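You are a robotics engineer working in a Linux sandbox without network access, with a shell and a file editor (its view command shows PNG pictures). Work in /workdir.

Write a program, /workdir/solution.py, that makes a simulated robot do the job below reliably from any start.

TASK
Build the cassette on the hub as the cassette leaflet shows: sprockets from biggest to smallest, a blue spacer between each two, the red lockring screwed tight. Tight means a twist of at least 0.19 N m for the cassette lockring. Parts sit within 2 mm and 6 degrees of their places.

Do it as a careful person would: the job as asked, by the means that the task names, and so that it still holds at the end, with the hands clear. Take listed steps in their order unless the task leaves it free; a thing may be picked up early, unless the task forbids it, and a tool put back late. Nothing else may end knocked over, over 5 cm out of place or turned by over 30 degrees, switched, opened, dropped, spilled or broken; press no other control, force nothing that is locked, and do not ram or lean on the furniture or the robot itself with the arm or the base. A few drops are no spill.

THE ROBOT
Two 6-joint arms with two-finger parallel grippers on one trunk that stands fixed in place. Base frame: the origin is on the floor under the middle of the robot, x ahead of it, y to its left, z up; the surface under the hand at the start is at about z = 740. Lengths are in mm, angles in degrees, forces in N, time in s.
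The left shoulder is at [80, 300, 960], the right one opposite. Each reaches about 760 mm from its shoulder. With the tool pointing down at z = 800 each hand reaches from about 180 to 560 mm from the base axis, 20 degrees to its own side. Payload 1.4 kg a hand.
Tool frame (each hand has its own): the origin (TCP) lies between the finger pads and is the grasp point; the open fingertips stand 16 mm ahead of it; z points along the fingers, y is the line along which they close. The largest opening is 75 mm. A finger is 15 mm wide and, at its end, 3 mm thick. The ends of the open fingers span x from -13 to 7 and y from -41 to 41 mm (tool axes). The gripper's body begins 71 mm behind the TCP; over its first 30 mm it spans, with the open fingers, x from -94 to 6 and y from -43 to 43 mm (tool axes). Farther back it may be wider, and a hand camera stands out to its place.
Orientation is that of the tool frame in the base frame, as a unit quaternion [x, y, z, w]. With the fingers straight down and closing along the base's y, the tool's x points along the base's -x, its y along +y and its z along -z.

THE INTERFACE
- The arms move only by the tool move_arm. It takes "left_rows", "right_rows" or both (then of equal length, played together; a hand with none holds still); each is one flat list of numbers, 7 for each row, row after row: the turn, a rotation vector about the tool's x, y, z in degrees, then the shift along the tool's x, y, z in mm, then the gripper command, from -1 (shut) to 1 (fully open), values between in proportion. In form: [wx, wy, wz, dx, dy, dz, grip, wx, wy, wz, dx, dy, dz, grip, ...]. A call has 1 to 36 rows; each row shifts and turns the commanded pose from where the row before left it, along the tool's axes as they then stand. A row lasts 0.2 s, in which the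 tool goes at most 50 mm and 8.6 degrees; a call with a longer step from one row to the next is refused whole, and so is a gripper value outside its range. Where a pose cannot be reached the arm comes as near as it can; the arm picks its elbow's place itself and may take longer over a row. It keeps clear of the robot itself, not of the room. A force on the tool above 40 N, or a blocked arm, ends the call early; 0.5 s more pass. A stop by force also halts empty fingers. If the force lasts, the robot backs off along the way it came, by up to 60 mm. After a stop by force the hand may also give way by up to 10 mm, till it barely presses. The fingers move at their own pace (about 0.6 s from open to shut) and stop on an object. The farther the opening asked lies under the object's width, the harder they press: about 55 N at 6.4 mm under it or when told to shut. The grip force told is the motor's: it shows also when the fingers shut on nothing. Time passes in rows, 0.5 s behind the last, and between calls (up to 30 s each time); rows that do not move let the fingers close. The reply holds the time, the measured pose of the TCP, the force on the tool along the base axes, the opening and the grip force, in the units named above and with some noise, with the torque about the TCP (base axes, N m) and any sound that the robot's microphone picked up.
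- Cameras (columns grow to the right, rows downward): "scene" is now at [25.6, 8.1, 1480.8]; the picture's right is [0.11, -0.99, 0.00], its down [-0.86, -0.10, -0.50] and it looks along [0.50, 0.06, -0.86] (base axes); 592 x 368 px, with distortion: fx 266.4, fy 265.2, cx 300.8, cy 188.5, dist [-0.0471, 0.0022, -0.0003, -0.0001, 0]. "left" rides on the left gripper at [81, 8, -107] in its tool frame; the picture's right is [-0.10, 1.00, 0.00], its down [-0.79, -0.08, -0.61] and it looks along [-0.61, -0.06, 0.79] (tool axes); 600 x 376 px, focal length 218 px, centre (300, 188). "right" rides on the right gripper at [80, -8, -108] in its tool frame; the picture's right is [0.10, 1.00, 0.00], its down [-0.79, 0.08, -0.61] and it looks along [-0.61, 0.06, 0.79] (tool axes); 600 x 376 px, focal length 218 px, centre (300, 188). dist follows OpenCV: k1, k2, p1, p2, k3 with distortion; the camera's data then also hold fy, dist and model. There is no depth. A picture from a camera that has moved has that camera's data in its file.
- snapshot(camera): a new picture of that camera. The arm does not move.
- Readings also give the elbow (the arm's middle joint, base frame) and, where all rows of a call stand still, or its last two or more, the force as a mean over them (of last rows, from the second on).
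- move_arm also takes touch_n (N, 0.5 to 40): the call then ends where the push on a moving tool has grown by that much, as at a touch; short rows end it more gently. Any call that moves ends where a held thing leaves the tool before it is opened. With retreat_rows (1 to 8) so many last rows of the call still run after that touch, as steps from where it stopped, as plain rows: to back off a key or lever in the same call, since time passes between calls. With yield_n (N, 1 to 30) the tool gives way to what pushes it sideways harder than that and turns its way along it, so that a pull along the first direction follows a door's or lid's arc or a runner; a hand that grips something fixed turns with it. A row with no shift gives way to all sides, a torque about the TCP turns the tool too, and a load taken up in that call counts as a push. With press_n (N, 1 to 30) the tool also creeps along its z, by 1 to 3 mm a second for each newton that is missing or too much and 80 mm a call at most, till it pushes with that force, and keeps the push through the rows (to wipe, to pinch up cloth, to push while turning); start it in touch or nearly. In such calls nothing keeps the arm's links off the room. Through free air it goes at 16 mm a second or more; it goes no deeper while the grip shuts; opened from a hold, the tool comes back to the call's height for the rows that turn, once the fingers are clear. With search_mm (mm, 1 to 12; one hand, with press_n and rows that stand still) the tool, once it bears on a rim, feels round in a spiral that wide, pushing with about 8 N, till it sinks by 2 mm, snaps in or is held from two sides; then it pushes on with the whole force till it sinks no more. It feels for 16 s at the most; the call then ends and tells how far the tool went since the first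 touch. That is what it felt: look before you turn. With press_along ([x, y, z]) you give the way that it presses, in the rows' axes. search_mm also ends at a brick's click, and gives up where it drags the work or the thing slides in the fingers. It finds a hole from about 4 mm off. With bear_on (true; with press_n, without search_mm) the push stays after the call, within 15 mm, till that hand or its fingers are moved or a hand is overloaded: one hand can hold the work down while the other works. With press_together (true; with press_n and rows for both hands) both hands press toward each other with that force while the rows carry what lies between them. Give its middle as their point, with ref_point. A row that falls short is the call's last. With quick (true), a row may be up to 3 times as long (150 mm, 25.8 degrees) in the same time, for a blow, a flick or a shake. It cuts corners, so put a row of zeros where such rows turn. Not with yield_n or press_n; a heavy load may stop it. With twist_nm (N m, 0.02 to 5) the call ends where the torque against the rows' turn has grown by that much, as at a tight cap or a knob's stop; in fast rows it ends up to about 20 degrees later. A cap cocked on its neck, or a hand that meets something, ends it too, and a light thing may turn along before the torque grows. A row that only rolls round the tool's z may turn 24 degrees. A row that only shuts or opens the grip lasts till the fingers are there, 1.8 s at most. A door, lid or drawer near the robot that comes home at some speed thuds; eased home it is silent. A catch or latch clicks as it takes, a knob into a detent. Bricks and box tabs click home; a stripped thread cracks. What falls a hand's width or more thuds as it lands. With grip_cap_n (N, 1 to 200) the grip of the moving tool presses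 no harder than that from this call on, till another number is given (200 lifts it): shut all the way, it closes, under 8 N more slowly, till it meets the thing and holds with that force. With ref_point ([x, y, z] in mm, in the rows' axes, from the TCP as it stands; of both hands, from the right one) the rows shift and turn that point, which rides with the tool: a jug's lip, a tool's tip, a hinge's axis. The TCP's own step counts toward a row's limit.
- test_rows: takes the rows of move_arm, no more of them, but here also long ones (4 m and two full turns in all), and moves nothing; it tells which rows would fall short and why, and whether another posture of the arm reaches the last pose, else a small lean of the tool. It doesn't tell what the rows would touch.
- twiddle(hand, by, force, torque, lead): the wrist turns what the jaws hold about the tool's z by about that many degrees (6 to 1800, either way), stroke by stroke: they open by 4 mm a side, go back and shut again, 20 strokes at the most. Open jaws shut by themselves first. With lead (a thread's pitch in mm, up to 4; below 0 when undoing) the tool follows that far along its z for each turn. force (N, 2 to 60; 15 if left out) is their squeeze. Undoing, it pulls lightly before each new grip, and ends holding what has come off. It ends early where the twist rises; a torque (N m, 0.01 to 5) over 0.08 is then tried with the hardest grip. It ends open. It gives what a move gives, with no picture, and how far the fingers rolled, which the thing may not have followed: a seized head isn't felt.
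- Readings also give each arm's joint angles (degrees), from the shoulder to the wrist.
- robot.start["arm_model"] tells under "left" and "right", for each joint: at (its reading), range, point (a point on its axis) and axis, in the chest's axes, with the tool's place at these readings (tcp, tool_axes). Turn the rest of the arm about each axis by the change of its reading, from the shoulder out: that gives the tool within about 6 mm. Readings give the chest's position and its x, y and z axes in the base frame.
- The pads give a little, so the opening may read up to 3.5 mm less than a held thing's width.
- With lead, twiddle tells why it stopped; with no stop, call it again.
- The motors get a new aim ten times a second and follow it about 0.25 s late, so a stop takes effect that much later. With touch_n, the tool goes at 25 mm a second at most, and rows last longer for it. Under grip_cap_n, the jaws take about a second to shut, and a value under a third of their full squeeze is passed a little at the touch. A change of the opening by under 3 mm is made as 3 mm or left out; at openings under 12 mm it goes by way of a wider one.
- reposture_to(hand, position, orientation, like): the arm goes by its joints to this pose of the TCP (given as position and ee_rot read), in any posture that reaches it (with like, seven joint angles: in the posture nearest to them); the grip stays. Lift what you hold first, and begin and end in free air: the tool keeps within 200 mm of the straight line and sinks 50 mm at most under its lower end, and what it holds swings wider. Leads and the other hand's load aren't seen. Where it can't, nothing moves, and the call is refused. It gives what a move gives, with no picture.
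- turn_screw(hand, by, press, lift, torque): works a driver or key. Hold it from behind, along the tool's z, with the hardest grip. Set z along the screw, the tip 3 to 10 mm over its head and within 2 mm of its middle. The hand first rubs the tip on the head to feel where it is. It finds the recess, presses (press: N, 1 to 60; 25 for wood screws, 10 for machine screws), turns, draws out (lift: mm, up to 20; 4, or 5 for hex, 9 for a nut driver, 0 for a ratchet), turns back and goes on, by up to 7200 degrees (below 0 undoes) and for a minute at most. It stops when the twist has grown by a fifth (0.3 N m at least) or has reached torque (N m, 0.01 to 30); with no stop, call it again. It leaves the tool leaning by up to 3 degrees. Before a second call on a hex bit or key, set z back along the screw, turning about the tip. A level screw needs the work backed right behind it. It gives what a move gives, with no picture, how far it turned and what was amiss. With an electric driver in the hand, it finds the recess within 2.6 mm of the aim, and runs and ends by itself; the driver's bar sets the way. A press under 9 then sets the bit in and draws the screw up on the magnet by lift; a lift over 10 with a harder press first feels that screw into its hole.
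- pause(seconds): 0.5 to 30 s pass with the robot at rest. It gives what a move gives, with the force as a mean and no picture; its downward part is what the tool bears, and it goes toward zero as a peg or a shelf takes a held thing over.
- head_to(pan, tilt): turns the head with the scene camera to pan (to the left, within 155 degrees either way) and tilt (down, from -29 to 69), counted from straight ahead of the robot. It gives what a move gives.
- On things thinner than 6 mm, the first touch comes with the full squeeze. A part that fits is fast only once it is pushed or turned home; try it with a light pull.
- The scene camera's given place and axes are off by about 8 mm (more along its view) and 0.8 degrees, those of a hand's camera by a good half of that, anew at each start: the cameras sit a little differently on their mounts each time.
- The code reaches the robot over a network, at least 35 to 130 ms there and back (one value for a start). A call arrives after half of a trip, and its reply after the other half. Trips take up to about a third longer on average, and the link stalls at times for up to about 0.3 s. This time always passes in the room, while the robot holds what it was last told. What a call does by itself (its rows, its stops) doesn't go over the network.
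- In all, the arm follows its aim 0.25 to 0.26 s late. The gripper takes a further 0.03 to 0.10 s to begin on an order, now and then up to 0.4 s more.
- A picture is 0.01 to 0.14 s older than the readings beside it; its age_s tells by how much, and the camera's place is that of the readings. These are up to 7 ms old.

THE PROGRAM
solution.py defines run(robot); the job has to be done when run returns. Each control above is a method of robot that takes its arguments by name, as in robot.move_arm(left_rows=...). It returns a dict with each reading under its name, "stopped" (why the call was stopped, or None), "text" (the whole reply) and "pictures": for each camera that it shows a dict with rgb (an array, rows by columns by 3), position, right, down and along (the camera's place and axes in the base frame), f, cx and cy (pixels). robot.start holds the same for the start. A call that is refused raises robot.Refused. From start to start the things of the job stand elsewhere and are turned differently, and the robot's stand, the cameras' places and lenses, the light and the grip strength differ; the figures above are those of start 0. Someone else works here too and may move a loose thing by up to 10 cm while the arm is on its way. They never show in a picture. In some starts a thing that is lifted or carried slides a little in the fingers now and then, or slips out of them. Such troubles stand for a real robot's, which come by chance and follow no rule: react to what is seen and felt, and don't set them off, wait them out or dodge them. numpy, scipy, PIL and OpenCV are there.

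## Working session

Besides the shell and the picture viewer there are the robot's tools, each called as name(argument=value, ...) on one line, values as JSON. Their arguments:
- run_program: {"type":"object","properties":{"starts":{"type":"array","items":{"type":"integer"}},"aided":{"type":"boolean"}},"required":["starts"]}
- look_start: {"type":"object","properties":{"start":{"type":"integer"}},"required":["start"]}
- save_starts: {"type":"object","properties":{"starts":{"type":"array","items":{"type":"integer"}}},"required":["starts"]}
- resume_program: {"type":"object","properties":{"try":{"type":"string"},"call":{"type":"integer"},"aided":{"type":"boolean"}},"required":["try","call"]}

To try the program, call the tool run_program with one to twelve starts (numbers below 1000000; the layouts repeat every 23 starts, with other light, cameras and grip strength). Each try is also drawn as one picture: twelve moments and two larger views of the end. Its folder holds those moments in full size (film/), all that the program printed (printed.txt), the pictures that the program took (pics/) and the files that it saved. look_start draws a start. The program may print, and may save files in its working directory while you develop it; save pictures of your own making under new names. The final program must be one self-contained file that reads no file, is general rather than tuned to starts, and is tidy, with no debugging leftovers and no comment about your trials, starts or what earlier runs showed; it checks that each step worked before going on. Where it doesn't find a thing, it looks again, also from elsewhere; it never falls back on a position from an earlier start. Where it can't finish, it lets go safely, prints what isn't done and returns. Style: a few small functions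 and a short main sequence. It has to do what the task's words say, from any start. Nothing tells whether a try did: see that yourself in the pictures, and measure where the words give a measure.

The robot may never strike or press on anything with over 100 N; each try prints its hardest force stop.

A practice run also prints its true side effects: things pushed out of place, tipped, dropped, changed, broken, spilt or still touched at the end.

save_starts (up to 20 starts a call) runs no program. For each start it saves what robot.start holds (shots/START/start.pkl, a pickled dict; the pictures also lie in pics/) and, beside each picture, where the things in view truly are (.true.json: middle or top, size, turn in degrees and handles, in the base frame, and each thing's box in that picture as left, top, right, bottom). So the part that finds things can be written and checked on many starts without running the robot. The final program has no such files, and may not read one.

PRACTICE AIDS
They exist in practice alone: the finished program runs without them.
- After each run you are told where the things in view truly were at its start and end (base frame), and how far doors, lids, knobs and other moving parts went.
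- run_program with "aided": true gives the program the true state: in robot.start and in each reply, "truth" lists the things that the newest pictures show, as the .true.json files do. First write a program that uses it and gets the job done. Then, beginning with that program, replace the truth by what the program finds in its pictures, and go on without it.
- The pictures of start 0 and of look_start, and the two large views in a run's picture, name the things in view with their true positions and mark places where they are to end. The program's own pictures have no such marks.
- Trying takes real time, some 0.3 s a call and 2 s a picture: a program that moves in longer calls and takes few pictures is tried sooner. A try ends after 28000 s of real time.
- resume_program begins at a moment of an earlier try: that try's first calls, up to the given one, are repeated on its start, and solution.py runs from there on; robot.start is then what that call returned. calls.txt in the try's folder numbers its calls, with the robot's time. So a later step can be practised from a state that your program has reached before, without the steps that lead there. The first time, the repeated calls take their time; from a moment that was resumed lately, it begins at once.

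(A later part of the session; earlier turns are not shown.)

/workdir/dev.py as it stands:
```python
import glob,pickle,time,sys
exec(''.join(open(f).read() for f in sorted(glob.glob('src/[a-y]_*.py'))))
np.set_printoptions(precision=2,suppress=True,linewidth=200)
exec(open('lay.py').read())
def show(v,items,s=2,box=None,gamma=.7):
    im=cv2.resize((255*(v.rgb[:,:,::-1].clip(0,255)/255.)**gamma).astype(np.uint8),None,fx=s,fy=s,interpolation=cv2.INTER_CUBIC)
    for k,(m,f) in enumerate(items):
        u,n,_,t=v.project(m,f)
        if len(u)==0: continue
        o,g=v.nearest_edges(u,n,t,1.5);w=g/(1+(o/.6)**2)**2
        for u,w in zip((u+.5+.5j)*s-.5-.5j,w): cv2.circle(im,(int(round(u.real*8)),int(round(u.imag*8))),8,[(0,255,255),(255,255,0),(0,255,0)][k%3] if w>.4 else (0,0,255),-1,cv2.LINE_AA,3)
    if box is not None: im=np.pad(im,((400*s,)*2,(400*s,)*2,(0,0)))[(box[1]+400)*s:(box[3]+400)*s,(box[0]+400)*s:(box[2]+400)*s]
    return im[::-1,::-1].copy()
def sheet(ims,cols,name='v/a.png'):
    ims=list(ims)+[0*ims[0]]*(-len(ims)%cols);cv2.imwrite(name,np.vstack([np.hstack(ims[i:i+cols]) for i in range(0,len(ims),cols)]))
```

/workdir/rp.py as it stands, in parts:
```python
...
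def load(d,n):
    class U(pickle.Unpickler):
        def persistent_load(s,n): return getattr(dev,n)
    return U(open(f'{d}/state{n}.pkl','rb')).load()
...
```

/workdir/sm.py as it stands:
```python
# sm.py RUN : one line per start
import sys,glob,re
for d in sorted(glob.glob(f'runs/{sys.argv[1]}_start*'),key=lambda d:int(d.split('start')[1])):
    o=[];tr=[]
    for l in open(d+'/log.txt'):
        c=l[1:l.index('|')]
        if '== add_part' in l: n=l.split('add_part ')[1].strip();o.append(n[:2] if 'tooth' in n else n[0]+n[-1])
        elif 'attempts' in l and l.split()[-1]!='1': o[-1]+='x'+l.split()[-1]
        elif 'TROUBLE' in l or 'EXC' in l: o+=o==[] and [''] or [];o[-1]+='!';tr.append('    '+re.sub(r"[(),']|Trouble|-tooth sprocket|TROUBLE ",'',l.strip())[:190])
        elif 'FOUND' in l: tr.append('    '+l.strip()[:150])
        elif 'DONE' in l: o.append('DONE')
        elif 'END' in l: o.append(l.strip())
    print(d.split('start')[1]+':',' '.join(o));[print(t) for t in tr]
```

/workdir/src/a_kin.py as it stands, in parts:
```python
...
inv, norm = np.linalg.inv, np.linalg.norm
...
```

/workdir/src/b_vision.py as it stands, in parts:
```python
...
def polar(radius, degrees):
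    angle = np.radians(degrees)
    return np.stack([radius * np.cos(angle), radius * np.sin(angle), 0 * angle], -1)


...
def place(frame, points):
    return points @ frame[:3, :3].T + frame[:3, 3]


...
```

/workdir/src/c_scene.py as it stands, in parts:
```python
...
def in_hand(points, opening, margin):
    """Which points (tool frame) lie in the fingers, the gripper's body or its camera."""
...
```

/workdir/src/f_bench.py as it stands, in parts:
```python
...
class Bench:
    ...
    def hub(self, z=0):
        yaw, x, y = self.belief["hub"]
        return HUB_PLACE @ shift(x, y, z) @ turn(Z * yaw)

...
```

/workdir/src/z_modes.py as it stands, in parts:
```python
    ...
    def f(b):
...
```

run_program(starts=[17,18,19,20,21,22,117,121,124,128,129,131])

```text
start 17: the program ran to its end; ended at 1185 s after 754 calls; force stops 0; side effects: none; picture: runs/037_start17/film.png
truly, at the start (base frame, mm): twenty-eight tooth sprocket middle [579.0, 66.0, 811.0], turned -93.0 degrees; cassette spacer middle [488.0, -173.0, 763.0], turned -93.0 degrees; twenty-five tooth sprocket middle [594.0, 314.0, 805.0], turned -93.0 degrees; cassette spacer middle [484.0, -248.0, 763.0], turned -93.0 degrees; twenty-three tooth sprocket middle [551.0, -392.0, 801.0], turned -93.0 degrees; cassette spacer middle [479.0, -323.0, 763.0], turned -93.0 degrees; twenty-one tooth sprocket middle [566.0, -151.0, 797.0], turned -93.0 degrees; cassette spacer middle [474.0, -398.0, 763.0], turned -93.0 degrees; nineteen tooth sprocket middle [587.0, 192.0, 793.0], turned -93.0 degrees; cassette spacer middle [413.0, -168.0, 763.0], turned -93.0 degrees; seventeen tooth sprocket middle [558.0, -269.0, 789.0], turned -93.0 degrees; cassette spacer middle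 [409.0, -243.0, 763.0], turned -93.0 degrees; fifteen tooth sprocket middle [476.0, 247.0, 763.0], turned 12.0 degrees; cassette spacer middle [404.0, -318.0, 763.0], turned -93.0 degrees; fourteen tooth sprocket middle [481.0, 339.0, 763.0], turned 5.0 degrees; cassette spacer middle [400.0, -393.0, 763.0], turned -93.0 degrees
truly, at the end (base frame, mm): twenty-eight tooth sprocket middle [446.0, -40.0, 850.0], turned -93.0 degrees; twenty-five tooth sprocket middle [446.0, -40.0, 855.0], turned 26.0 degrees; twenty-three tooth sprocket middle [446.0, -39.0, 859.0], turned 105.0 degrees; twenty-one tooth sprocket middle [446.0, -40.0, 864.0], turned 105.0 degrees; nineteen tooth sprocket middle [446.0, -40.0, 868.0], turned -15.0 degrees; seventeen tooth sprocket middle [446.0, -40.0, 873.0], turned 106.0 degrees; fifteen tooth sprocket middle [446.0, -40.0, 877.0], turned -14.0 degrees; fourteen tooth sprocket middle [446.0, -40.0, 881.0], turned -55.0 degrees; thirteen tooth sprocket middle [446.0, -40.0, 886.0], turned -14.0 degrees; cassette lockring middle [446.0, -40.0, 893.0], turned -42.0 degrees; hub in its jig middle [446.0, -40.0, 826.0], turned -94.0 degrees
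The cassette is built and its lockring is tight.

start 18: the program ran to its end; ended at 1206 s after 779 calls; force stops 0; side effects: none; picture: runs/037_start18/film.png
truly, at the start (base frame, mm): twenty-eight tooth sprocket middle [613.0, 23.0, 811.0], turned -86.0 degrees; cassette spacer middle [554.0, -226.0, 763.0], turned -86.0 degrees; twenty-five tooth sprocket middle [597.0, 271.0, 805.0], turned -86.0 degrees; cassette spacer middle [559.0, -301.0, 763.0], turned -86.0 degrees; twenty-three tooth sprocket middle [644.0, -435.0, 801.0], turned -86.0 degrees; cassette spacer middle [564.0, -376.0, 763.0], turned -86.0 degrees; twenty-one tooth sprocket middle [628.0, -194.0, 797.0], turned -86.0 degrees; cassette spacer middle [569.0, -450.0, 763.0], turned -86.0 degrees; nineteen tooth sprocket middle [605.0, 149.0, 793.0], turned -86.0 degrees; cassette spacer middle [479.0, -231.0, 763.0], turned -86.0 degrees; seventeen tooth sprocket middle [636.0, -312.0, 789.0], turned -86.0 degrees; cassette spacer middle [484.0, -306.0, 763.0], turned -86.0 degrees; fifteen tooth sprocket middle [488.0, 189.0, 763.0], turned 19.0 degrees; cassette spacer middle [489.0, -381.0, 763.0], turned -86.0 degrees; fourteen tooth sprocket middle [482.0, 281.0, 763.0], turned 12.0 degrees; cassette spacer middle [494.0, -455.0, 763.0], turned -86.0 degrees
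truly, at the end (base frame, mm): twenty-eight tooth sprocket middle [495.0, -99.0, 850.0], turned -85.0 degrees; twenty-five tooth sprocket middle [495.0, -99.0, 855.0], turned 33.0 degrees; twenty-three tooth sprocket middle [495.0, -99.0, 859.0], turned 112.0 degrees; twenty-one tooth sprocket middle [495.0, -99.0, 864.0], turned 112.0 degrees; cassette spacer middle [495.0, -99.0, 884.0], turned -57.0 degrees; nineteen tooth sprocket middle [495.0, -99.0, 868.0], turned -7.0 degrees; seventeen tooth sprocket middle [495.0, -99.0, 873.0], turned 113.0 degrees; fifteen tooth sprocket middle [495.0, -99.0, 877.0], turned -6.0 degrees; fourteen tooth sprocket middle [495.0, -99.0, 881.0], turned -47.0 degrees; thirteen tooth sprocket middle [495.0, -99.0, 886.0], turned -8.0 degrees; cassette lockring middle [495.0, -99.0, 893.0], turned -94.0 degrees; hub in its jig middle [495.0, -99.0, 826.0], turned -86.0 degrees; cassette board middle [545.0, -96.0, 755.0], turned -86.0 degrees
The cassette is built and its lockring is tight.

start 19: the program ran to its end; ended at 1200 s after 771 calls; force stops 0; side effects: none; picture: runs/037_start19/film.png
truly, at the start (base frame, mm): twenty-eight tooth sprocket middle [588.0, 176.0, 811.0], turned -89.0 degrees; cassette spacer middle [516.0, -70.0, 763.0], turned -89.0 degrees; twenty-five tooth sprocket middle [583.0, 424.0, 805.0], turned -89.0 degrees; cassette spacer middle [517.0, -145.0, 763.0], turned -89.0 degrees; twenty-three tooth sprocket middle [596.0, -283.0, 801.0], turned -89.0 degrees; cassette spacer middle [518.0, -220.0, 763.0], turned -89.0 degrees; twenty-one tooth sprocket middle [591.0, -42.0, 797.0], turned -89.0 degrees; cassette spacer middle [520.0, -295.0, 763.0], turned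 -89.0 degrees; nineteen tooth sprocket middle [586.0, 302.0, 793.0], turned -89.0 degrees; cassette spacer middle [441.0, -71.0, 763.0], turned -89.0 degrees; seventeen tooth sprocket middle [593.0, -160.0, 789.0], turned -89.0 degrees; cassette spacer middle [442.0, -146.0, 763.0], turned -89.0 degrees; fifteen tooth sprocket middle [471.0, 348.0, 763.0], turned 16.0 degrees; cassette spacer middle [443.0, -221.0, 763.0], turned -89.0 degrees; fourteen tooth sprocket middle [469.0, 440.0, 763.0], turned 9.0 degrees; cassette spacer middle [445.0, -296.0, 763.0], turned -89.0 degrees
truly, at the end (base frame, mm): twenty-eight tooth sprocket middle [463.0, 60.0, 850.0], turned -88.0 degrees; twenty-five tooth sprocket middle [463.0, 60.0, 855.0], turned -90.0 degrees; twenty-three tooth sprocket middle [463.0, 60.0, 859.0], turned 110.0 degrees; twenty-one tooth sprocket middle [463.0, 60.0, 864.0], turned 109.0 degrees; nineteen tooth sprocket middle [464.0, 60.0, 868.0], turned -10.0 degrees; seventeen tooth sprocket middle [463.0, 60.0, 873.0], turned 110.0 degrees; fifteen tooth sprocket middle [463.0, 59.0, 877.0], turned -9.0 degrees; fourteen tooth sprocket middle [464.0, 60.0, 881.0], turned -49.0 degrees; thirteen tooth sprocket middle [464.0, 60.0, 886.0], turned -11.0 degrees; cassette lockring middle [463.0, 60.0, 893.0], turned -117.0 degrees; hub in its jig middle [463.0, 60.0, 826.0], turned -89.0 degrees
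The cassette is built and its lockring is tight.

start 20: the program ran to its end; ended at 1187 s after 750 calls; force stops 0; side effects: none; picture: runs/037_start20/film.png
truly, at the start (base frame, mm): twenty-eight tooth sprocket middle [591.0, 107.0, 811.0], turned -92.0 degrees; cassette spacer middle [507.0, -135.0, 763.0], turned -92.0 degrees; twenty-five tooth sprocket middle [599.0, 355.0, 805.0], turned -92.0 degrees; cassette spacer middle [504.0, -210.0, 763.0], turned -92.0 degrees; twenty-three tooth sprocket middle [575.0, -352.0, 801.0], turned -92.0 degrees; cassette spacer middle [502.0, -285.0, 763.0], turned -92.0 degrees; twenty-one tooth sprocket middle [583.0, -111.0, 797.0], turned -92.0 degrees; cassette spacer middle [499.0, -360.0, 763.0], turned -92.0 degrees; nineteen tooth sprocket middle [595.0, 233.0, 793.0], turned -92.0 degrees; cassette spacer middle [432.0, -132.0, 763.0], turned -92.0 degrees; seventeen tooth sprocket middle [579.0, -229.0, 789.0], turned -92.0 degrees; cassette spacer middle [429.0, -207.0, 763.0], turned -92.0 degrees; fifteen tooth sprocket middle [483.0, 285.0, 763.0], turned 13.0 degrees; cassette spacer middle [427.0, -282.0, 763.0], turned -92.0 degrees; fourteen tooth sprocket middle [486.0, 377.0, 763.0], turned 6.0 degrees; cassette spacer middle [424.0, -357.0, 763.0], turned -92.0 degrees
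truly, at the end (base frame, mm): twenty-eight tooth sprocket middle [461.0, -3.0, 850.0], turned -92.0 degrees; twenty-five tooth sprocket middle [461.0, -3.0, 855.0], turned 28.0 degrees; twenty-three tooth sprocket middle [461.0, -2.0, 859.0], turned 108.0 degrees; twenty-one tooth sprocket middle [461.0, -3.0, 864.0], turned 107.0 degrees; nineteen tooth sprocket middle [461.0, -3.0, 868.0], turned -13.0 degrees; seventeen tooth sprocket middle [461.0, -3.0, 873.0], turned 107.0 degrees; fifteen tooth sprocket middle [461.0, -3.0, 877.0], turned -13.0 degrees; fourteen tooth sprocket middle [461.0, -3.0, 881.0], turned -53.0 degrees; thirteen tooth sprocket middle [461.0, -3.0, 886.0], turned -12.0 degrees; cassette lockring middle [461.0, -3.0, 893.0], turned -81.0 degrees
The cassette is built and its lockring is tight.

start 21: the program ran to its end; ended at 1564 s after 913 calls; force stops 0; side effects: none; picture: runs/037_start21/film.png
truly, at the start (base frame, mm): twenty-eight tooth sprocket middle [578.0, 233.0, 811.0], turned -85.0 degrees; cassette spacer middle [523.0, -18.0, 763.0], turned -85.0 degrees; twenty-five tooth sprocket middle [556.0, 480.0, 805.0], turned -85.0 degrees; cassette spacer middle [530.0, -92.0, 763.0], turned -85.0 degrees; twenty-three tooth sprocket middle [617.0, -224.0, 801.0], turned -85.0 degrees; cassette spacer middle [536.0, -167.0, 763.0], turned -85.0 degrees; twenty-one tooth sprocket middle [596.0, 16.0, 797.0], turned -85.0 degrees; cassette spacer middle [543.0, -242.0, 763.0], turned -85.0 degrees; nineteen tooth sprocket middle [567.0, 358.0, 793.0], turned -85.0 degrees; cassette spacer middle [448.0, -24.0, 763.0], turned -85.0 degrees; seventeen tooth sprocket middle [607.0, -102.0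, 789.0], turned -85.0 degrees; cassette spacer middle [455.0, -99.0, 763.0], turned -85.0 degrees; fifteen tooth sprocket middle [449.0, 396.0, 763.0], turned 20.0 degrees; cassette spacer middle [461.0, -173.0, 763.0], turned -85.0 degrees; fourteen tooth sprocket middle [441.0, 488.0, 763.0], turned 13.0 degrees; cassette spacer middle [468.0, -248.0, 763.0], turned -85.0 degrees
truly, at the end (base frame, mm): twenty-eight tooth sprocket middle [463.0, 108.0, 850.0], turned -85.0 degrees; twenty-five tooth sprocket middle [463.0, 108.0, 855.0], turned -85.0 degrees; twenty-three tooth sprocket middle [463.0, 109.0, 859.0], turned 116.0 degrees; twenty-one tooth sprocket middle [463.0, 108.0, 864.0], turned 116.0 degrees; nineteen tooth sprocket middle [463.0, 108.0, 868.0], turned -5.0 degrees; seventeen tooth sprocket middle [462.0, 108.0, 873.0], turned 115.0 degrees; fifteen tooth sprocket middle [463.0, 109.0, 877.0], turned -5.0 degrees; fourteen tooth sprocket middle [463.0, 108.0, 881.0], turned -45.0 degrees; thirteen tooth sprocket middle [463.0, 108.0, 886.0], turned -4.0 degrees; cassette lockring middle [463.0, 108.0, 893.0], turned -113.0 degrees; hub in its jig middle [463.0, 108.0, 826.0], turned -85.0 degrees; cassette board middle [513.0, 113.0, 755.0], turned -85.0 degrees
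21-tooth sprocket: it is stuck
21-tooth sprocket: it is stuck
21-tooth sprocket: it is stuck
The cassette is built and its lockring is tight.

start 22: the program ran to its end; ended at 1332 s after 853 calls; force stops 0; side effects: none; picture: runs/037_start22/film.png
truly, at the start (base frame, mm): twenty-eight tooth sprocket middle [601.0, 26.0, 811.0], turned -95.0 degrees; cassette spacer middle [504.0, -211.0, 763.0], turned -95.0 degrees; twenty-five tooth sprocket middle [623.0, 273.0, 805.0], turned -95.0 degrees; cassette spacer middle [497.0, -286.0, 763.0], turned -95.0 degrees; twenty-three tooth sprocket middle [561.0, -431.0, 801.0], turned -95.0 degrees; cassette spacer middle [491.0, -361.0, 763.0], turned -95.0 degrees; twenty-one tooth sprocket middle [582.0, -191.0, 797.0], turned -95.0 degrees; cassette spacer middle [484.0, -435.0, 763.0], turned -95.0 degrees; nineteen tooth sprocket middle [613.0, 151.0, 793.0], turned -95.0 degrees; cassette spacer middle [429.0, -205.0, 763.0], turned -95.0 degrees; seventeen tooth sprocket middle [572.0, -309.0, 789.0], turned -95.0 degrees; cassette spacer middle [423.0, -279.0, 763.0], turned -95.0 degrees; fifteen tooth sprocket middle [503.0, 209.0, 763.0], turned 10.0 degrees; cassette spacer middle [416.0, -354.0, 763.0], turned -95.0 degrees; fourteen tooth sprocket middle [512.0, 301.0, 763.0], turned 3.0 degrees; cassette spacer middle [409.0, -429.0, 763.0], turned -95.0 degrees
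truly, at the end (base frame, mm): twenty-eight tooth sprocket middle [466.0, -76.0, 850.0], turned -94.0 degrees; twenty-five tooth sprocket middle [466.0, -76.0, 855.0], turned -15.0 degrees; twenty-three tooth sprocket middle [466.0, -76.0, 859.0], turned 104.0 degrees; twenty-one tooth sprocket middle [466.0, -76.0, 864.0], turned 103.0 degrees; cassette spacer middle [467.0, -77.0, 884.0], turned -46.0 degrees; nineteen tooth sprocket middle [466.0, -76.0, 868.0], turned -16.0 degrees; seventeen tooth sprocket middle [466.0, -76.0, 873.0], turned 104.0 degrees; fifteen tooth sprocket middle [466.0, -76.0, 877.0], turned -16.0 degrees; fourteen tooth sprocket middle [466.0, -77.0, 881.0], turned -56.0 degrees; thirteen tooth sprocket middle [466.0, -76.0, 886.0], turned -15.0 degrees; cassette lockring middle [466.0, -76.0, 893.0], turned -105.0 degrees; hub in its jig middle [466.0, -76.0, 826.0], turned -95.0 degrees; cassette board middle [516.0, -81.0, 755.0], turned -95.0 degrees
21-tooth sprocket: it is stuck
The cassette is built and its lockring is tight.

start 117: the program ran to its end; ended at 1242 s after 790 calls; force stops 0; side effects: none; picture: runs/037_start117/film.png
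truly, at the start (base frame, mm): twenty-eight tooth sprocket middle [588.0, 34.0, 811.0], turned -97.0 degrees; cassette spacer middle [483.0, -200.0, 763.0], turned -97.0 degrees; twenty-five tooth sprocket middle [618.0, 280.0, 805.0], turned -97.0 degrees; cassette spacer middle [474.0, -275.0, 763.0], turned -97.0 degrees; twenty-three tooth sprocket middle [533.0, -422.0, 801.0], turned -97.0 degrees; cassette spacer middle [465.0, -349.0, 763.0], turned -97.0 degrees; twenty-one tooth sprocket middle [562.0, -183.0, 797.0], turned -97.0 degrees; cassette spacer middle [456.0, -423.0, 763.0], turned -97.0 degrees; nineteen tooth sprocket middle [604.0, 159.0, 793.0], turned -97.0 degrees; cassette spacer middle [409.0, -191.0, 763.0], turned -97.0 degrees; seventeen tooth sprocket middle [548.0, -300.0, 789.0], turned -97.0 degrees; cassette spacer middle [400.0, -266.0, 763.0], turned -97.0 degrees; fifteen tooth sprocket middle [496.0, 220.0, 763.0], turned 8.0 degrees; cassette spacer middle [391.0, -340.0, 763.0], turned -97.0 degrees; fourteen tooth sprocket middle [507.0, 311.0, 763.0], turned 1.0 degrees; cassette spacer middle [382.0, -414.0, 763.0], turned -97.0 degrees
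truly, at the end (base frame, mm): twenty-eight tooth sprocket middle [450.0, -65.0, 850.0], turned -98.0 degrees; twenty-five tooth sprocket middle [450.0, -64.0, 855.0], turned 23.0 degrees; twenty-three tooth sprocket middle [450.0, -64.0, 859.0], turned 104.0 degrees; twenty-one tooth sprocket middle [450.0, -64.0, 864.0], turned 102.0 degrees; cassette spacer middle [450.0, -65.0, 884.0], turned -48.0 degrees; nineteen tooth sprocket middle [450.0, -64.0, 868.0], turned -17.0 degrees; seventeen tooth sprocket middle [450.0, -64.0, 873.0], turned 103.0 degrees; fifteen tooth sprocket middle [450.0, -64.0, 877.0], turned -17.0 degrees; fourteen tooth sprocket middle [450.0, -64.0, 881.0], turned -57.0 degrees; thirteen tooth sprocket middle [450.0, -64.0, 886.0], turned -16.0 degrees; cassette lockring middle [450.0, -64.0, 893.0], turned -47.0 degrees; hub in its jig middle [450.0, -64.0, 826.0], turned -97.0 degrees; cassette board middle [499.0, -70.0, 755.0], turned -97.0 degrees
The cassette is built and its lockring is tight.

start 121: the program ran to its end; ended at 1278 s after 781 calls; force stops 0; side effects: none; picture: runs/037_start121/film.png
truly, at the start (base frame, mm): twenty-eight tooth sprocket middle [554.0, 53.0, 811.0], turned -96.0 degrees; cassette spacer middle [452.0, -182.0, 763.0], turned -96.0 degrees; twenty-five tooth sprocket middle [582.0, 299.0, 805.0], turned -96.0 degrees; cassette spacer middle [443.0, -256.0, 763.0], turned -96.0 degrees; twenty-three tooth sprocket middle [503.0, -403.0, 801.0], turned -96.0 degrees; cassette spacer middle [435.0, -331.0, 763.0], turned -96.0 degrees; twenty-one tooth sprocket middle [530.0, -164.0, 797.0], turned -96.0 degrees; cassette spacer middle [427.0, -405.0, 763.0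], turned -96.0 degrees; nineteen tooth sprocket middle [568.0, 178.0, 793.0], turned -96.0 degrees; cassette spacer middle [377.0, -173.0, 763.0], turned -96.0 degrees; seventeen tooth sprocket middle [517.0, -281.0, 789.0], turned -96.0 degrees; cassette spacer middle [369.0, -248.0, 763.0], turned -96.0 degrees; fifteen tooth sprocket middle [460.0, 239.0, 763.0], turned 9.0 degrees; cassette spacer middle [360.0, -323.0, 763.0], turned -96.0 degrees; fourteen tooth sprocket middle [470.0, 330.0, 763.0], turned 2.0 degrees; cassette spacer middle [352.0, -397.0, 763.0], turned -96.0 degrees
truly, at the end (base frame, mm): twenty-eight tooth sprocket middle [416.0, -47.0, 850.0], turned -95.0 degrees; twenty-five tooth sprocket middle [417.0, -47.0, 855.0], turned 24.0 degrees; twenty-three tooth sprocket middle [416.0, -46.0, 859.0], turned 104.0 degrees; twenty-one tooth sprocket middle [416.0, -47.0, 864.0], turned 102.0 degrees; nineteen tooth sprocket middle [417.0, -47.0, 868.0], turned -17.0 degrees; seventeen tooth sprocket middle [417.0, -46.0, 873.0], turned 23.0 degrees; fifteen tooth sprocket middle [416.0, -47.0, 877.0], turned -16.0 degrees; fourteen tooth sprocket middle [416.0, -47.0, 881.0], turned -56.0 degrees; thirteen tooth sprocket middle [416.0, -47.0, 886.0], turned -16.0 degrees; cassette lockring middle [416.0, -47.0, 893.0], turned -83.0 degrees; hub in its jig middle [416.0, -47.0, 826.0], turned -96.0 degrees
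The cassette is built and its lockring is tight.

start 124: the program ran to its end; ended at 1199 s after 740 calls; force stops 0; side effects: none; picture: runs/037_start124/film.png
truly, at the start (base frame, mm): twenty-eight tooth sprocket middle [585.0, 165.0, 811.0], turned -87.0 degrees; cassette spacer middle [523.0, -83.0, 763.0], turned -87.0 degrees; cassette spacer middle [527.0, -158.0, 763.0], turned -87.0 degrees; twenty-three tooth sprocket middle [611.0, -293.0, 801.0], turned -87.0 degrees; cassette spacer middle [531.0, -233.0, 763.0], turned -87.0 degrees; twenty-one tooth sprocket middle [597.0, -52.0, 797.0], turned -87.0 degrees; cassette spacer middle [536.0, -308.0, 763.0], turned -87.0 degrees; nineteen tooth sprocket middle [578.0, 291.0, 793.0], turned -87.0 degrees; cassette spacer middle [448.0, -88.0, 763.0], turned -87.0 degrees; seventeen tooth sprocket middle [604.0, -170.0, 789.0], turned -87.0 degrees; cassette spacer middle [452.0, -162.0, 763.0], turned -87.0 degrees; fifteen tooth sprocket middle [462.0, 333.0, 763.0], turned 18.0 degrees; cassette spacer middle [457.0, -237.0, 763.0], turned -87.0 degrees; fourteen tooth sprocket middle [457.0, 424.0, 763.0], turned 11.0 degrees; cassette spacer middle [461.0, -312.0, 763.0], turned -87.0 degrees; thirteen tooth sprocket middle [467.0, 243.0, 763.0], turned 4.0 degrees
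truly, at the end (base frame, mm): twenty-eight tooth sprocket middle [466.0, 44.0, 850.0], turned -88.0 degrees; twenty-five tooth sprocket middle [466.0, 44.0, 855.0], turned 33.0 degrees; twenty-three tooth sprocket middle [466.0, 44.0, 859.0], turned 112.0 degrees; twenty-one tooth sprocket middle [466.0, 44.0, 864.0], turned 112.0 degrees; nineteen tooth sprocket middle [466.0, 44.0, 868.0], turned -8.0 degrees; seventeen tooth sprocket middle [465.0, 44.0, 873.0], turned 112.0 degrees; fifteen tooth sprocket middle [466.0, 44.0, 877.0], turned -8.0 degrees; fourteen tooth sprocket middle [466.0, 44.0, 881.0], turned -48.0 degrees; thirteen tooth sprocket middle [466.0, 44.0, 886.0], turned -7.0 degrees; cassette lockring middle [466.0, 44.0, 893.0], turned -74.0 degrees; hub in its jig middle [466.0, 44.0, 826.0], turned -87.0 degrees
The cassette is built and its lockring is tight.

start 128: the program ran to its end; ended at 1425 s after 821 calls; force stops 0; side effects: none; picture: runs/037_start128/film.png
truly, at the start (base frame, mm): twenty-eight tooth sprocket middle [522.0, 201.0, 811.0], turned -83.0 degrees; cassette spacer middle [476.0, -51.0, 763.0], turned -83.0 degrees; twenty-five tooth sprocket middle [493.0, 447.0, 805.0], turned -83.0 degrees; cassette spacer middle [485.0, -125.0, 763.0], turned -83.0 degrees; twenty-three tooth sprocket middle [577.0, -255.0, 801.0], turned -83.0 degrees; cassette spacer middle [494.0, -200.0, 763.0], turned -83.0 degrees; twenty-one tooth sprocket middle [548.0, -15.0, 797.0], turned -83.0 degrees; cassette spacer middle [503.0, -274.0, 763.0], turned -83.0 degrees; nineteen tooth sprocket middle [507.0, 326.0, 793.0], turned -83.0 degrees; cassette spacer middle [402.0, -60.0, 763.0], turned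 -83.0 degrees; seventeen tooth sprocket middle [562.0, -133.0, 789.0], turned -83.0 degrees; cassette spacer middle [410.0, -134.0, 763.0], turned -83.0 degrees; fifteen tooth sprocket middle [389.0, 360.0, 763.0], turned 22.0 degrees; cassette spacer middle [419.0, -209.0, 763.0], turned -83.0 degrees; fourteen tooth sprocket middle [378.0, 452.0, 763.0], turned 15.0 degrees; cassette spacer middle [428.0, -283.0, 763.0], turned -83.0 degrees
truly, at the end (base frame, mm): twenty-eight tooth sprocket middle [411.0, 72.0, 850.0], turned -85.0 degrees; twenty-five tooth sprocket middle [411.0, 73.0, 855.0], turned -125.0 degrees; twenty-three tooth sprocket middle [411.0, 73.0, 859.0], turned 116.0 degrees; twenty-one tooth sprocket middle [411.0, 73.0, 864.0], turned 115.0 degrees; nineteen tooth sprocket middle [411.0, 73.0, 868.0], turned -4.0 degrees; seventeen tooth sprocket middle [411.0, 73.0, 873.0], turned 116.0 degrees; fifteen tooth sprocket middle [411.0, 73.0, 877.0], turned -4.0 degrees; fourteen tooth sprocket middle [411.0, 73.0, 881.0], turned -44.0 degrees; thirteen tooth sprocket middle [411.0, 72.0, 886.0], turned -4.0 degrees; cassette lockring middle [411.0, 73.0, 893.0], turned -152.0 degrees; hub in its jig middle [411.0, 73.0, 826.0], turned -83.0 degrees; cassette leaflet middle [718.0, 346.0, 873.0], turned -80.0 degrees; cassette board middle [461.0, 79.0, 755.0], turned -83.0 degrees
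21-tooth sprocket: the right hand is held up
The cassette is built and its lockring is tight.

start 129: the program ran to its end; ended at 1282 s after 761 calls; force stops 0; side effects: none; picture: runs/037_start129/film.png
truly, at the start (base frame, mm): twenty-eight tooth sprocket middle [570.0, 111.0, 811.0], turned -95.0 degrees; cassette spacer middle [474.0, -126.0, 763.0], turned -95.0 degrees; twenty-five tooth sprocket middle [590.0, 358.0, 805.0], turned -95.0 degrees; cassette spacer middle [467.0, -201.0, 763.0], turned -95.0 degrees; twenty-three tooth sprocket middle [531.0, -346.0, 801.0], turned -95.0 degrees; cassette spacer middle [461.0, -276.0, 763.0], turned -95.0 degrees; twenty-one tooth sprocket middle [551.0, -106.0, 797.0], turned -95.0 degrees; cassette spacer middle [455.0, -350.0, 763.0], turned -95.0 degrees; nineteen tooth sprocket middle [580.0, 237.0, 793.0], turned -95.0 degrees; cassette spacer middle [399.0, -120.0, 763.0], turned -95.0 degrees; seventeen tooth sprocket middle [542.0, -224.0, 789.0], turned -95.0 degrees; cassette spacer middle [393.0, -195.0, 763.0], turned -95.0 degrees; fifteen tooth sprocket middle [471.0, 294.0, 763.0], turned 10.0 degrees; cassette spacer middle [386.0, -269.0, 763.0], turned -95.0 degrees; fourteen tooth sprocket middle [478.0, 386.0, 763.0], turned 3.0 degrees; cassette spacer middle [380.0, -344.0, 763.0], turned -95.0 degrees
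truly, at the end (base frame, mm): twenty-eight tooth sprocket middle [435.0, 8.0, 850.0], turned -96.0 degrees; twenty-five tooth sprocket middle [435.0, 8.0, 855.0], turned 24.0 degrees; twenty-three tooth sprocket middle [435.0, 8.0, 859.0], turned 104.0 degrees; twenty-one tooth sprocket middle [435.0, 8.0, 864.0], turned 104.0 degrees; nineteen tooth sprocket middle [435.0, 8.0, 868.0], turned -16.0 degrees; seventeen tooth sprocket middle [435.0, 8.0, 873.0], turned 104.0 degrees; fifteen tooth sprocket middle [435.0, 8.0, 877.0], turned -16.0 degrees; fourteen tooth sprocket middle [435.0, 8.0, 881.0], turned -56.0 degrees; thirteen tooth sprocket middle [435.0, 8.0, 886.0], turned -16.0 degrees; cassette lockring middle [435.0, 8.0, 893.0], turned -122.0 degrees; hub in its jig middle [435.0, 8.0, 826.0], turned -95.0 degrees
The cassette is built and its lockring is tight.

start 131: the program ran to its end; ended at 1394 s after 829 calls; force stops 0; side effects: none; picture: runs/037_start131/film.png
truly, at the start (base frame, mm): twenty-eight tooth sprocket middle [579.0, 206.0, 811.0], turned -88.0 degrees; cassette spacer middle [513.0, -42.0, 763.0], turned -88.0 degrees; twenty-five tooth sprocket middle [569.0, 453.0, 805.0], turned -88.0 degrees; cassette spacer middle [516.0, -117.0, 763.0], turned -88.0 degrees; twenty-three tooth sprocket middle [598.0, -253.0, 801.0], turned -88.0 degrees; cassette spacer middle [519.0, -192.0, 763.0], turned -88.0 degrees; twenty-one tooth sprocket middle [588.0, -12.0, 797.0], turned -88.0 degrees; cassette spacer middle [522.0, -267.0, 763.0], turned -88.0 degrees; nineteen tooth sprocket middle [574.0, 332.0, 793.0], turned -88.0 degrees; cassette spacer middle [438.0, -45.0, 763.0], turned -88.0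 degrees; seventeen tooth sprocket middle [593.0, -130.0, 789.0], turned -88.0 degrees; cassette spacer middle [441.0, -120.0, 763.0], turned -88.0 degrees; fifteen tooth sprocket middle [458.0, 375.0, 763.0], turned 17.0 degrees; cassette spacer middle [444.0, -195.0, 763.0], turned -88.0 degrees; fourteen tooth sprocket middle [454.0, 467.0, 763.0], turned 10.0 degrees; cassette spacer middle [447.0, -270.0, 763.0], turned -88.0 degrees
truly, at the end (base frame, mm): twenty-eight tooth sprocket middle [458.0, 86.0, 850.0], turned -88.0 degrees; twenty-five tooth sprocket middle [458.0, 86.0, 855.0], turned -89.0 degrees; twenty-three tooth sprocket middle [458.0, 87.0, 859.0], turned 112.0 degrees; twenty-one tooth sprocket middle [458.0, 86.0, 864.0], turned 111.0 degrees; nineteen tooth sprocket middle [458.0, 86.0, 868.0], turned -8.0 degrees; seventeen tooth sprocket middle [458.0, 87.0, 873.0], turned 112.0 degrees; fifteen tooth sprocket middle [458.0, 86.0, 877.0], turned -8.0 degrees; fourteen tooth sprocket middle [458.0, 86.0, 881.0], turned -48.0 degrees; thirteen tooth sprocket middle [458.0, 86.0, 886.0], turned -9.0 degrees; cassette lockring middle [458.0, 86.0, 893.0], turned -117.0 degrees; hub in its jig middle [458.0, 86.0, 826.0], turned -88.0 degrees; cassette board middle [508.0, 89.0, 755.0], turned -88.0 degrees
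21-tooth sprocket: the right hand is held up
The cassette is built and its lockring is tight.
```

```bash
cd /workdir; python3 sm.py 037 | cut -c1-200; cat pl.sh lg.sh tr.py
```

```text
17: 28 s1 25 s2 23 s3 21 s4 19 s5 17 s6 15 s7 14 s8 13 lgx2 DONE [754|1185] END real 5477 cpu 223
18: 28 s1 25 s2 23 s3 21 s4 19 s5 17 s6 15 s7 14 s8 13 lg DONE [779|1206] END real 4732 cpu 227
19: 28 s1 25 s2 23 s3 21 s4 19 s5 17 s6 15 s7 14x2 s8 13 lg DONE [771|1200] END real 4630 cpu 234
20: 28 s1 25 s2 23 s3 21 s4 19 s5 17 s6 15 s7 14 s8 13 lg DONE [750|1187] END real 4481 cpu 228
21: 28 s1 25 s2 23 s3 21!!! s4 19 s5 17 s6 15 s7 14 s8 13 lg DONE [913|1564] END real 4381 cpu 343
    [255|432] 21 [fit_part 1352 take 1015 lift_out 1027] it is stuck
    [275|484] FOUND 0.49 [ -1.1 -217.2 797.5] [-57.3 0.8]
    [281|519] FOUND 0.53 [ -0.9 -217. 797.2] [-57.3 0.6]
    [302|558] 21 [fit_part 1352 take 1015 lift_out 1027] it is stuck
    [322|611] FOUND 0.48 [ -0.5 -216.9 797.2] [-57.3 1.4]
    [330|660] FOUND 0.49 [ -2.1 -218.4 798. ] [-57.3 1.2]
    [351|700] 21 [fit_part 1352 take 1015 lift_out 1027] it is stuck
    [371|752] FOUND 0.54 [ -2.8 -220.2 797.7] [-57.3 1.2]
22: 28 s1 25x3 s2 23 s3 21! s4 19 s5 17 s6 15 s7x2 14 s8 13 lg DONE [853|1332] END real 4408 cpu 249
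    [289|453] 21 [fit_part 1352 take 1015 lift_out 1027] it is stuck
    [309|507] FOUND 0.50 [ 1.3 -216.7 797. ] [-57.2 0.2]
117: 28 s1 25 s2 23 s3 21 s4 19 s5 17 s6 15 s7 14 s8 13 lg DONE [790|1242] END real 3881 cpu 230
121: 28 s1 25 s2 23 s3 21 s4 19 s5 17 s6 15 s7 14 s8 13 lg DONE [781|1278] END real 4418 cpu 229
124: 28 s1 25 s2 23 s3 21 s4 19 s5 17 s6 15 s7 14 s8 13 lg DONE [740|1199] END real 4318 cpu 231
128: 28x4 s1 25 s2 23 s3 21! s4 19 s5 17 s6 15 s7 14 s8 13 lg DONE [821|1425] END real 5055 cpu 322
    [270|448] 21 [fit_part 1352 take 1001 reach_for_part 981 follow 555] the right hand is held up
    [290|503] FOUND 0.38 [ -0.1 -218. 796.9] [-57.3 0.8]
    [298|556] FOUND 0.41 [ -1.5 -219.4 797.8] [-57.3 -0.2]
    [306|602] FOUND 0.35 [ -0.2 -218. 796.8] [-57.3 0.6]
    [314|645] FOUND 0.42 [ -0. -218.4 796.3] [-57.3 -0.4]
129: 28 s1 25 s2 23x2 s3 21 s4 19 s5 17 s6 15 s7x2 14 s8 13 lg DONE [761|1282] END real 5036 cpu 239
131: 28x4 s1 25 s2 23 s3 21! s4 19 s5 17 s6 15 s7 14 s8 13 lg DONE [829|1394] END real 4831 cpu 291
    [279|468] 21 [fit_part 1352 take 1001 reach_for_part 981 follow 555] the right hand is held up
    [299|523] FOUND 0.41 [ -2.1 -219.6 798.1] [-57.3 0.6]
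    [307|575] FOUND 0.46 [ -2.5 -220. 798.5] [-57.3 0.8]
# pl.sh RUN START 'part name' [maxlines] : compact log of one part
awk -v p="add_part $3" '/== add_part/{on=index($0,p)>0} on||p=="add_part "' runs/$1_start$2/log.txt | grep -v 'board 0.[0-9][0-9]\|travel\|settle\|sighting\|   turn\|grip (0, 40\|force' | sed 's/nudge \[[^]]*\] //; s/^\[\([0-9]*\)|[0-9]*\]/\1/; s/\[ /[/g; s/ \]/]/g; s/ phase [-0-9.]*//; s/ q \[.*//; s/\.0,/,/g; s/\.0\]/]/g; s/TROUBLE.*Trouble/TROUBLE/; s/\(inhand [^]]*\]\).*/\1/; s/ONHUB //; s/part //; s/inhand /h/; s/tilt //' | awk '/^[0-9]* 0\.[0-9][0-9] /{if($2>=b){p=$0;b=$2};next} /TRUE/{$1="";$2="T";gsub(/[(),]/,"");print p $0;p="";b=0;next}{if(p)print p;p="";b=0;print}' | awk '/== put_on/{on=1} on' | cut -c1-150 | head -${4:-60}; echo
# lg.sh RUN START fromcall tocall [all]
awk -F'[][|]' -v a=$3 -v b=$4 '$2>=a&&$2<=b' runs/$1_start$2/log.txt | { [ -n "$5" ] && cat || grep -v 'board 0.[2-9][0-9] \['; } | sed 's/nudge \[[^]]*\] //; s/^\[\([0-9]*\)|[0-9]*\]/\1/; s/np.float64//; s/\[ /[/g; s/ \]/]/g' | cut -c1-160
# tr.py RUNDIR from to : per-move trace
from dev import *
T=pickle.load(open(sys.argv[1]+'/trace.pkl','rb'));a,b=(int(x) for x in sys.argv[2:4])
s=lambda x,p=1:' '.join(f'{v:.{p}f}' for v in x)
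last={}
for e in T:
    h=e['hand'];q0=last.get(h,e['q']);last[h]=e['q']
    if a<=e['call']<=b: print(e['call'],h[0],e['rows'],'q',s(e['q'],0),'| dq',s(e['q']-q0,2),'| cmd-q',s(e['cmd']-e['q'],2),'| tcp',s(e['tool'][:3,3]),*(['f',s(e['f']),'m',e['m'],'w',e['w'],e['g']] if len(sys.argv)>4 else []))
```

```bash
cd /workdir && for s in 21 22 128 131; do echo == $s; awk '/== add_part 21/,/== carry 21/' runs/037_start$s/log.txt | grep -E "plan|settle|grip|lifted|MISS|TROUBLE|!!" | cut -c1-150 | sed 's/lag.*//' | head -24; done
```

```text
== 21
[234|395] plan right [-37.9 3. ] depth 12.8 [ 31.9 63.8 88.8 -57.7 11. -93. ] cost 10 0.0
[240|416] settle r 3 [ 0.8 -1. -0.9] 
[245|421] settle r 4 [-2.8 0.8 3.6] 
[247|422] MISS [-1.9 1. 0.8 5.4 5.1 1.8]
[248|423] MISS [-1.7 0.9 0.7 3.8 4.9 2. ]
[249|424] MISS [-1.6 0.7 0.6 3.8 4.9 1.9]
[250|425] MISS [-1.6 0.6 0.5 3.5 4.6 2.1]
[250|425] settle r 4 [-3.5 1.9 4.6] 
[251|426] grip (0, 22) -> 31.5 18.2 q [ 32. 63. 89. -56. 12. -93.]
[252|428] lifted [-0.1 -1.6 4.9] 29.6
[255|432] grip (44.0,) -> 44.1 0.0 q [ 32. 62. 89. -54. 12. -93.]
[255|432] TROUBLE 21-tooth sprocket [('fit_part', 1352), ('take', 1015), ('lift_out', 1027)] Trouble('it is stuck')
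[281|519] plan right [-37.9 3. ] depth 12.8 [ 32.3 64.4 88.7 -59.3 10.6 -91.1] cost 26 7.105427357601002e-15
[287|543] settle r 3 [-0.4 0.5 -0.8] 
[292|547] settle r 4 [-3.4 0.8 3.2] 
[294|549] MISS [-1.6 1. 1.1 6.1 4.6 2.9]
[295|550] MISS [-1.6 0.8 1. 4.3 4.4 3.3]
[296|550] MISS [-1.6 0.8 0.6 4. 4. 3.4]
[297|551] MISS [-1.6 0.8 0.6 3.8 4.5 3.3]
[297|551] settle r 4 [-4.7 1.2 4.6] 
[298|552] grip (0, 22) -> 32.7 13.9 q [ 32. 63. 89. -58. 12. -91.]
[299|555] lifted [-0.5 -0.9 4.5] 29.6
[302|558] grip (44.0,) -> 44.1 0.0 q [ 32. 63. 88. -57. 12. -91.]
[302|558] TROUBLE 21-tooth sprocket [('fit_part', 1352), ('take', 1015), ('lift_out', 1027)] Trouble('it is stuck')
== 22
[269|420] plan right [-37. 12.] depth 14.9 [ 9.5 48.5 118.3 -67.8 22.1 -90.3] cost 56 0.0
[274|439] settle r 2 [ 0.6 -1. 0.7] 
[279|443] settle r 4 [-2.6 1. 5. ] 
[281|444] MISS [-1.2 1.3 0.8 5.4 5.8 2.5]
[282|445] MISS [-1.1 1.3 0.5 6.2 4.1 1.9]
[284|447] MISS [-1.1 1.3 0.6 6.6 4.2 1.5]
[284|447] settle r 4 [-4.2 4.5 4.6] 
[285|448] grip (0, 22) -> 31.8 17.6 q [ 10. 47. 119. -65. 23. -90.]
[286|450] lifted [ 0.7 -1.6 14.2] 29.2
[289|453] grip (44.0,) -> 44.0 0.1 q [ 10. 47. 119. -66. 23. -90.]
[289|453] TROUBLE 21-tooth sprocket [('fit_part', 1352), ('take', 1015), ('lift_out', 1027)] Trouble('it is stuck')
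[309|507] plan right [-37.5 9. ] depth 14.3 [ 10.2 48.7 117.6 -67.5 21.9 -90.8] cost 60 4.999999999999993
[313|527] settle r 1 [ 1.4 -0.3 -0.9] 
[318|531] settle r 4 [0.5 0.1 1. ] 
[321|534] grip (0, 22) -> 30.7 20.8 q [ 10. 50. 118. -69. 22. -91.]
[322|536] lifted [ 1.5 -0.5 33.5] 30.3
== 128
[267|431] plan right [-37.5 9. ] depth 14.3 [ 31.3 54.4 107.9 -65.5 14.1 -92.6] cost 38 0.0
[269|447] MISS [-8.6 3.1 -0.6 10.4 44.8 -7.2]
[270|448] TROUBLE 21-tooth sprocket [('fit_part', 1352), ('take', 1001), ('reach_for_part', 981), ('follow', 555)] Trouble('the right hand is held up'
[314|645] plan right [-37.5 9. ] depth 14.3 [ 30.7 54.9 107.9 -66.8 15.4 -92.4] cost 55 7.105427357601002e-15
[319|666] settle r 2 [-0.4 1.7 0.7] 
[324|670] settle r 4 [-0.2 0.7 -0.5] 
[326|671] settle r 1 [ 0.9 -0.8 0.3] 
[328|673] grip (0, 22) -> 30.4 19.6 q [ 31. 53. 107. -63. 14. -92.]
[329|676] lifted [ 1. -0. 33.8] 30.0
== 131
[276|450] plan right [-37.9 3. ] depth 12.8 [ 29.9 62.1 95.2 -62.1 10.9 -90. ] cost 14 0.0
[278|467] MISS [-9.9 2.8 -0.9 5.9 53.7 -7.9]
[279|468] TROUBLE 21-tooth sprocket [('fit_part', 1352), ('take', 1001), ('reach_for_part', 981), ('follow', 555)] Trouble('the right hand is held up'
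[307|575] plan right [-37.9 3. ] depth 12.8 [ 29.9 61.6 96.3 -62.5 9.9 -89.8] cost 29 7.105427357601002e-15
[311|598] settle r 1 [ 1.7 -1.5 -0.8] 
[314|600] settle r 2 [-0.4 0.5 -1. ] 
[317|602] settle r 2 [-0.8 0.2 -0.8] 
[318|604] grip (0, 22) -> 30.4 17.7 q [ 30. 62. 95. -62. 11. -90.]
[319|606] lifted [ 0.5 -0.1 32.2] 30.4
```

```bash
cd /workdir && cat rp.py | head -30; cat > t18.py <<'E'
from rp import *
np.set_printoptions(precision=0)
for s,c0,cs in (21,233,(245,250,297,345)),(22,268,(279,284,318)),(128,266,(269,326)),(131,275,(278,317)):
    d=f'runs/037_start{s}';T=pickle.load(open(d+'/trace.pkl','rb'))
    st=sorted(int(f.split('state')[1][:-4]) for f in glob.glob(d+'/state*'));b=load(d,max(x for x in st if x<=c0+1))
    for c in cs:
        e=[e for e in T if e['call']<=c and e['hand']=='right'][-1]
        o=[]
        for z,r in (849.4,60),(853.8,53.9),(858.3,49.8),(895,12):
            P=place(inv(e['tool'])@b.hub(z),polar(r,np.arange(0,360,5.)))
            m=next(m for m in range(-10,200) if in_hand(P,e['w'],m).any());o.append((m,P[in_hand(P,e['w'],m)].mean(0)))
        print(s,e['call'],'w',e['w'],'tcp',e['tool'][:3,3],'x',e['tool'][:3,0]*100,'y',e['tool'][:3,1]*100,'f',e['f'],*o[:1],o[2],o[3],'hub',place(inv(e['tool']),b.hub(850)[:3,3]))
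E
python3 t18.py | sed 's/array//g; s/\.//g'
```

```text
# rp.py TAG RUN starts.. : replay perception on a recorded run
from dev import *
import dev,re,os
dev.log=lambda *a:None
cv2.setNumThreads(1)
def load(d,n):
    class U(pickle.Unpickler):
        def persistent_load(s,n): return getattr(dev,n)
    return U(open(f'{d}/state{n}.pkl','rb')).load()
def pic(d,n): return dict(rgb=cv2.imread(f'{d}/p{n:04d}.png')[:,:,::-1],f=F,cx=300,cy=188)
F=pickle.load(open('shots/0/start.pkl','rb'))['pictures']['left']['f']
def replay(d,out):
    L=open(d+'/log.txt').read().split('\n');T=pickle.load(open(d+'/trace.pkl','rb'));TC={e['call']:e for e in T}
    i0=next(i for i,l in enumerate(L) if '== step' in l);c0=int(L[i0][1:L[i0].index('|')]);b=load(d,c0);b.waiting=cassette();done=c0;lastpic=0
    if hasattr(b,'stack_up'): b.hub_model=HUB
    for i,l in enumerate(L[i0:-1],i0):
        c=int(l[1:l.index('|')]);w=l.split('] ',1)[1]
        for k in range(done+1,c+1):
            if k in TC: e=TC[k];a=b.arms[e['hand']];a.note(chain(a.hand,e['q'])[-1]);a.opening=e['w'];mover=a
        done=c
        if w.startswith('== step'):
            p=b.waiting[0];b.expect(p,p.frame,[2,2,4,.5,2,1] if p.wide else [.5,.5,3,2,2,.3]);st='take';first=1
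        elif w.startswith('== '): st=w.split()[1]
        elif w.startswith('pic'):
            arm=b.arms['left' if w.split()[1]=='l' else 'right'];view=b.look(arm,pic(d,c))
        elif w.startswith('part') and c!=lastpic:
            lastpic=c;sp=c-1 in TC and TC[c-1]['rows'] in(19,27) and st=='put_on' and '==' not in L[i-2]
            if sp: b.belief.loosen('part',SLIP/3)
            if st=='take' and not p.holder and not first: b.belief.loosen('part',[.7,.7,.7,.5,.5,.5] if p.wide else [.2,.2,.7,.5,.5,.1])
            first=0
21 245 w 467 tcp [  -7 -220  830] x [ 62 -78   6] y [ -4 -11 -99] f [-118, -61, 19] (6, ([-102,  -20,  -60])) (12, ([-109,  -30,  -52])) (44, ([-140,  -71,  -35])) hub [-155  -27  -31]
21 250 w 464 tcp [  -6 -218  831] x [ 62 -78   5] y [ -6 -11 -99] f [-210, -116, 42] (5, ([-100,  -17,  -56])) (13, ([-108,  -27,  -51])) (44, ([-141,  -67,  -37])) hub [-155  -23  -32]
21 297 w 467 tcp [  -6 -218  831] x [ 63 -78   2] y [  -6   -8 -100] f [-229, -132, 53] (6, ([-101,  -15,  -55])) (13, ([-110,  -25,  -52])) (46, ([-143,  -64,  -35])) hub [-156  -19  -31]
21 345 w 464 tcp [  -6 -219  830] x [ 63 -78   2] y [  -7   -7 -100] f [-255, -133, 101] (7, ([-102,  -15,  -57])) (14, ([-109,  -25,  -50])) (47, ([-143,  -64,  -35])) hub [-156  -19  -31]
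22 279 w 462 tcp [  -4 -218  831] x [ 61 -79  -3] y [-19 -11 -98] f [-132, -35, 53] (6, ([-102,   -2,  -58])) (14, ([-110,  -13,  -49])) (51, ([-147,  -50,  -44])) hub [-158   -6  -34]
22 284 w 462 tcp [  -4 -215  831] x [ 62 -78  -5] y [-22 -11 -97] f [-207, -69, 122] (4, ([-100,    1,  -59])) (12, ([-109,   -9,  -53])) (49, ([-146,  -46,  -46])) hub [-155   -2  -35]
22 318 w 470 tcp [   1 -217  827] x [ 61 -79  -2] y [-19 -12 -97] f [26, -05, -46] (6, ([-102,   -7,  -59])) (14, ([-111,  -17,  -51])) (52, ([-149,  -54,  -51])) hub [-159  -10  -41]
128 269 w 456 tcp [ -30 -207  887] x [ 65 -76  -2] y [  -5   -1 -100] f [-92, -65, 132] (1, ([-97,  43, -61])) (9, ([-103,   33,  -53])) (36, ([-131,   -4,  -25])) hub [-131   40  -11]
128 326 w 467 tcp [   1 -221  827] x [ 61 -79  -3] y [-19 -11 -98] f [-21, -02, -27] (8, ([-104,   -7,  -57])) (16, ([-112,  -18,  -48])) (54, ([-151,  -54,  -49])) hub [-162  -10  -40]
131 278 w 452 tcp [ -33 -211  896] x [ 65 -76   4] y [   7    1 -100] f [-118, -96, 128] (5, ([-98,  39, -57])) (11, ([-108,   30,  -51])) (42, ([-134,   -6,  -19])) hub [-135   40  -10]
131 317 w 472 tcp [  -4 -220  826] x [ 62 -79   5] y [ -6 -12 -99] f [-18, -14, 13] (5, ([-101,  -23,  -58])) (12, ([-109,  -33,  -51])) (45, ([-142,  -73,  -40])) hub [-156  -29  -34]
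```

```bash
cd /workdir && ls runs/037_start21/film runs/037_start21 | head -30; python3 -c "
import cv2;print(cv2.imread('runs/037_start21/film.png').shape)
import glob;print([cv2.imread(f).shape for f in sorted(glob.glob('runs/037_start21/film/*.png'))][:3])"
```

```text
runs/037_start21:
calls.txt
film
film.png
fits.pkl
log.txt
p0001.png
p0003.png
p0005.png
p0007.png
p0009.png
p0011.png
p0013.png
p0017.png
p0019.png
p0021.png
p0024.png
p0026.png
p0028.png
p0030.png
p0032.png
p0035.png
p0039.png
p0040.png
p0043.png
p0047.png
p0050.png
p0056.png
p0059.png
p0061.png
(1000, 1280, 3)
[(400, 640, 3), (400, 640, 3), (400, 640, 3)]
```

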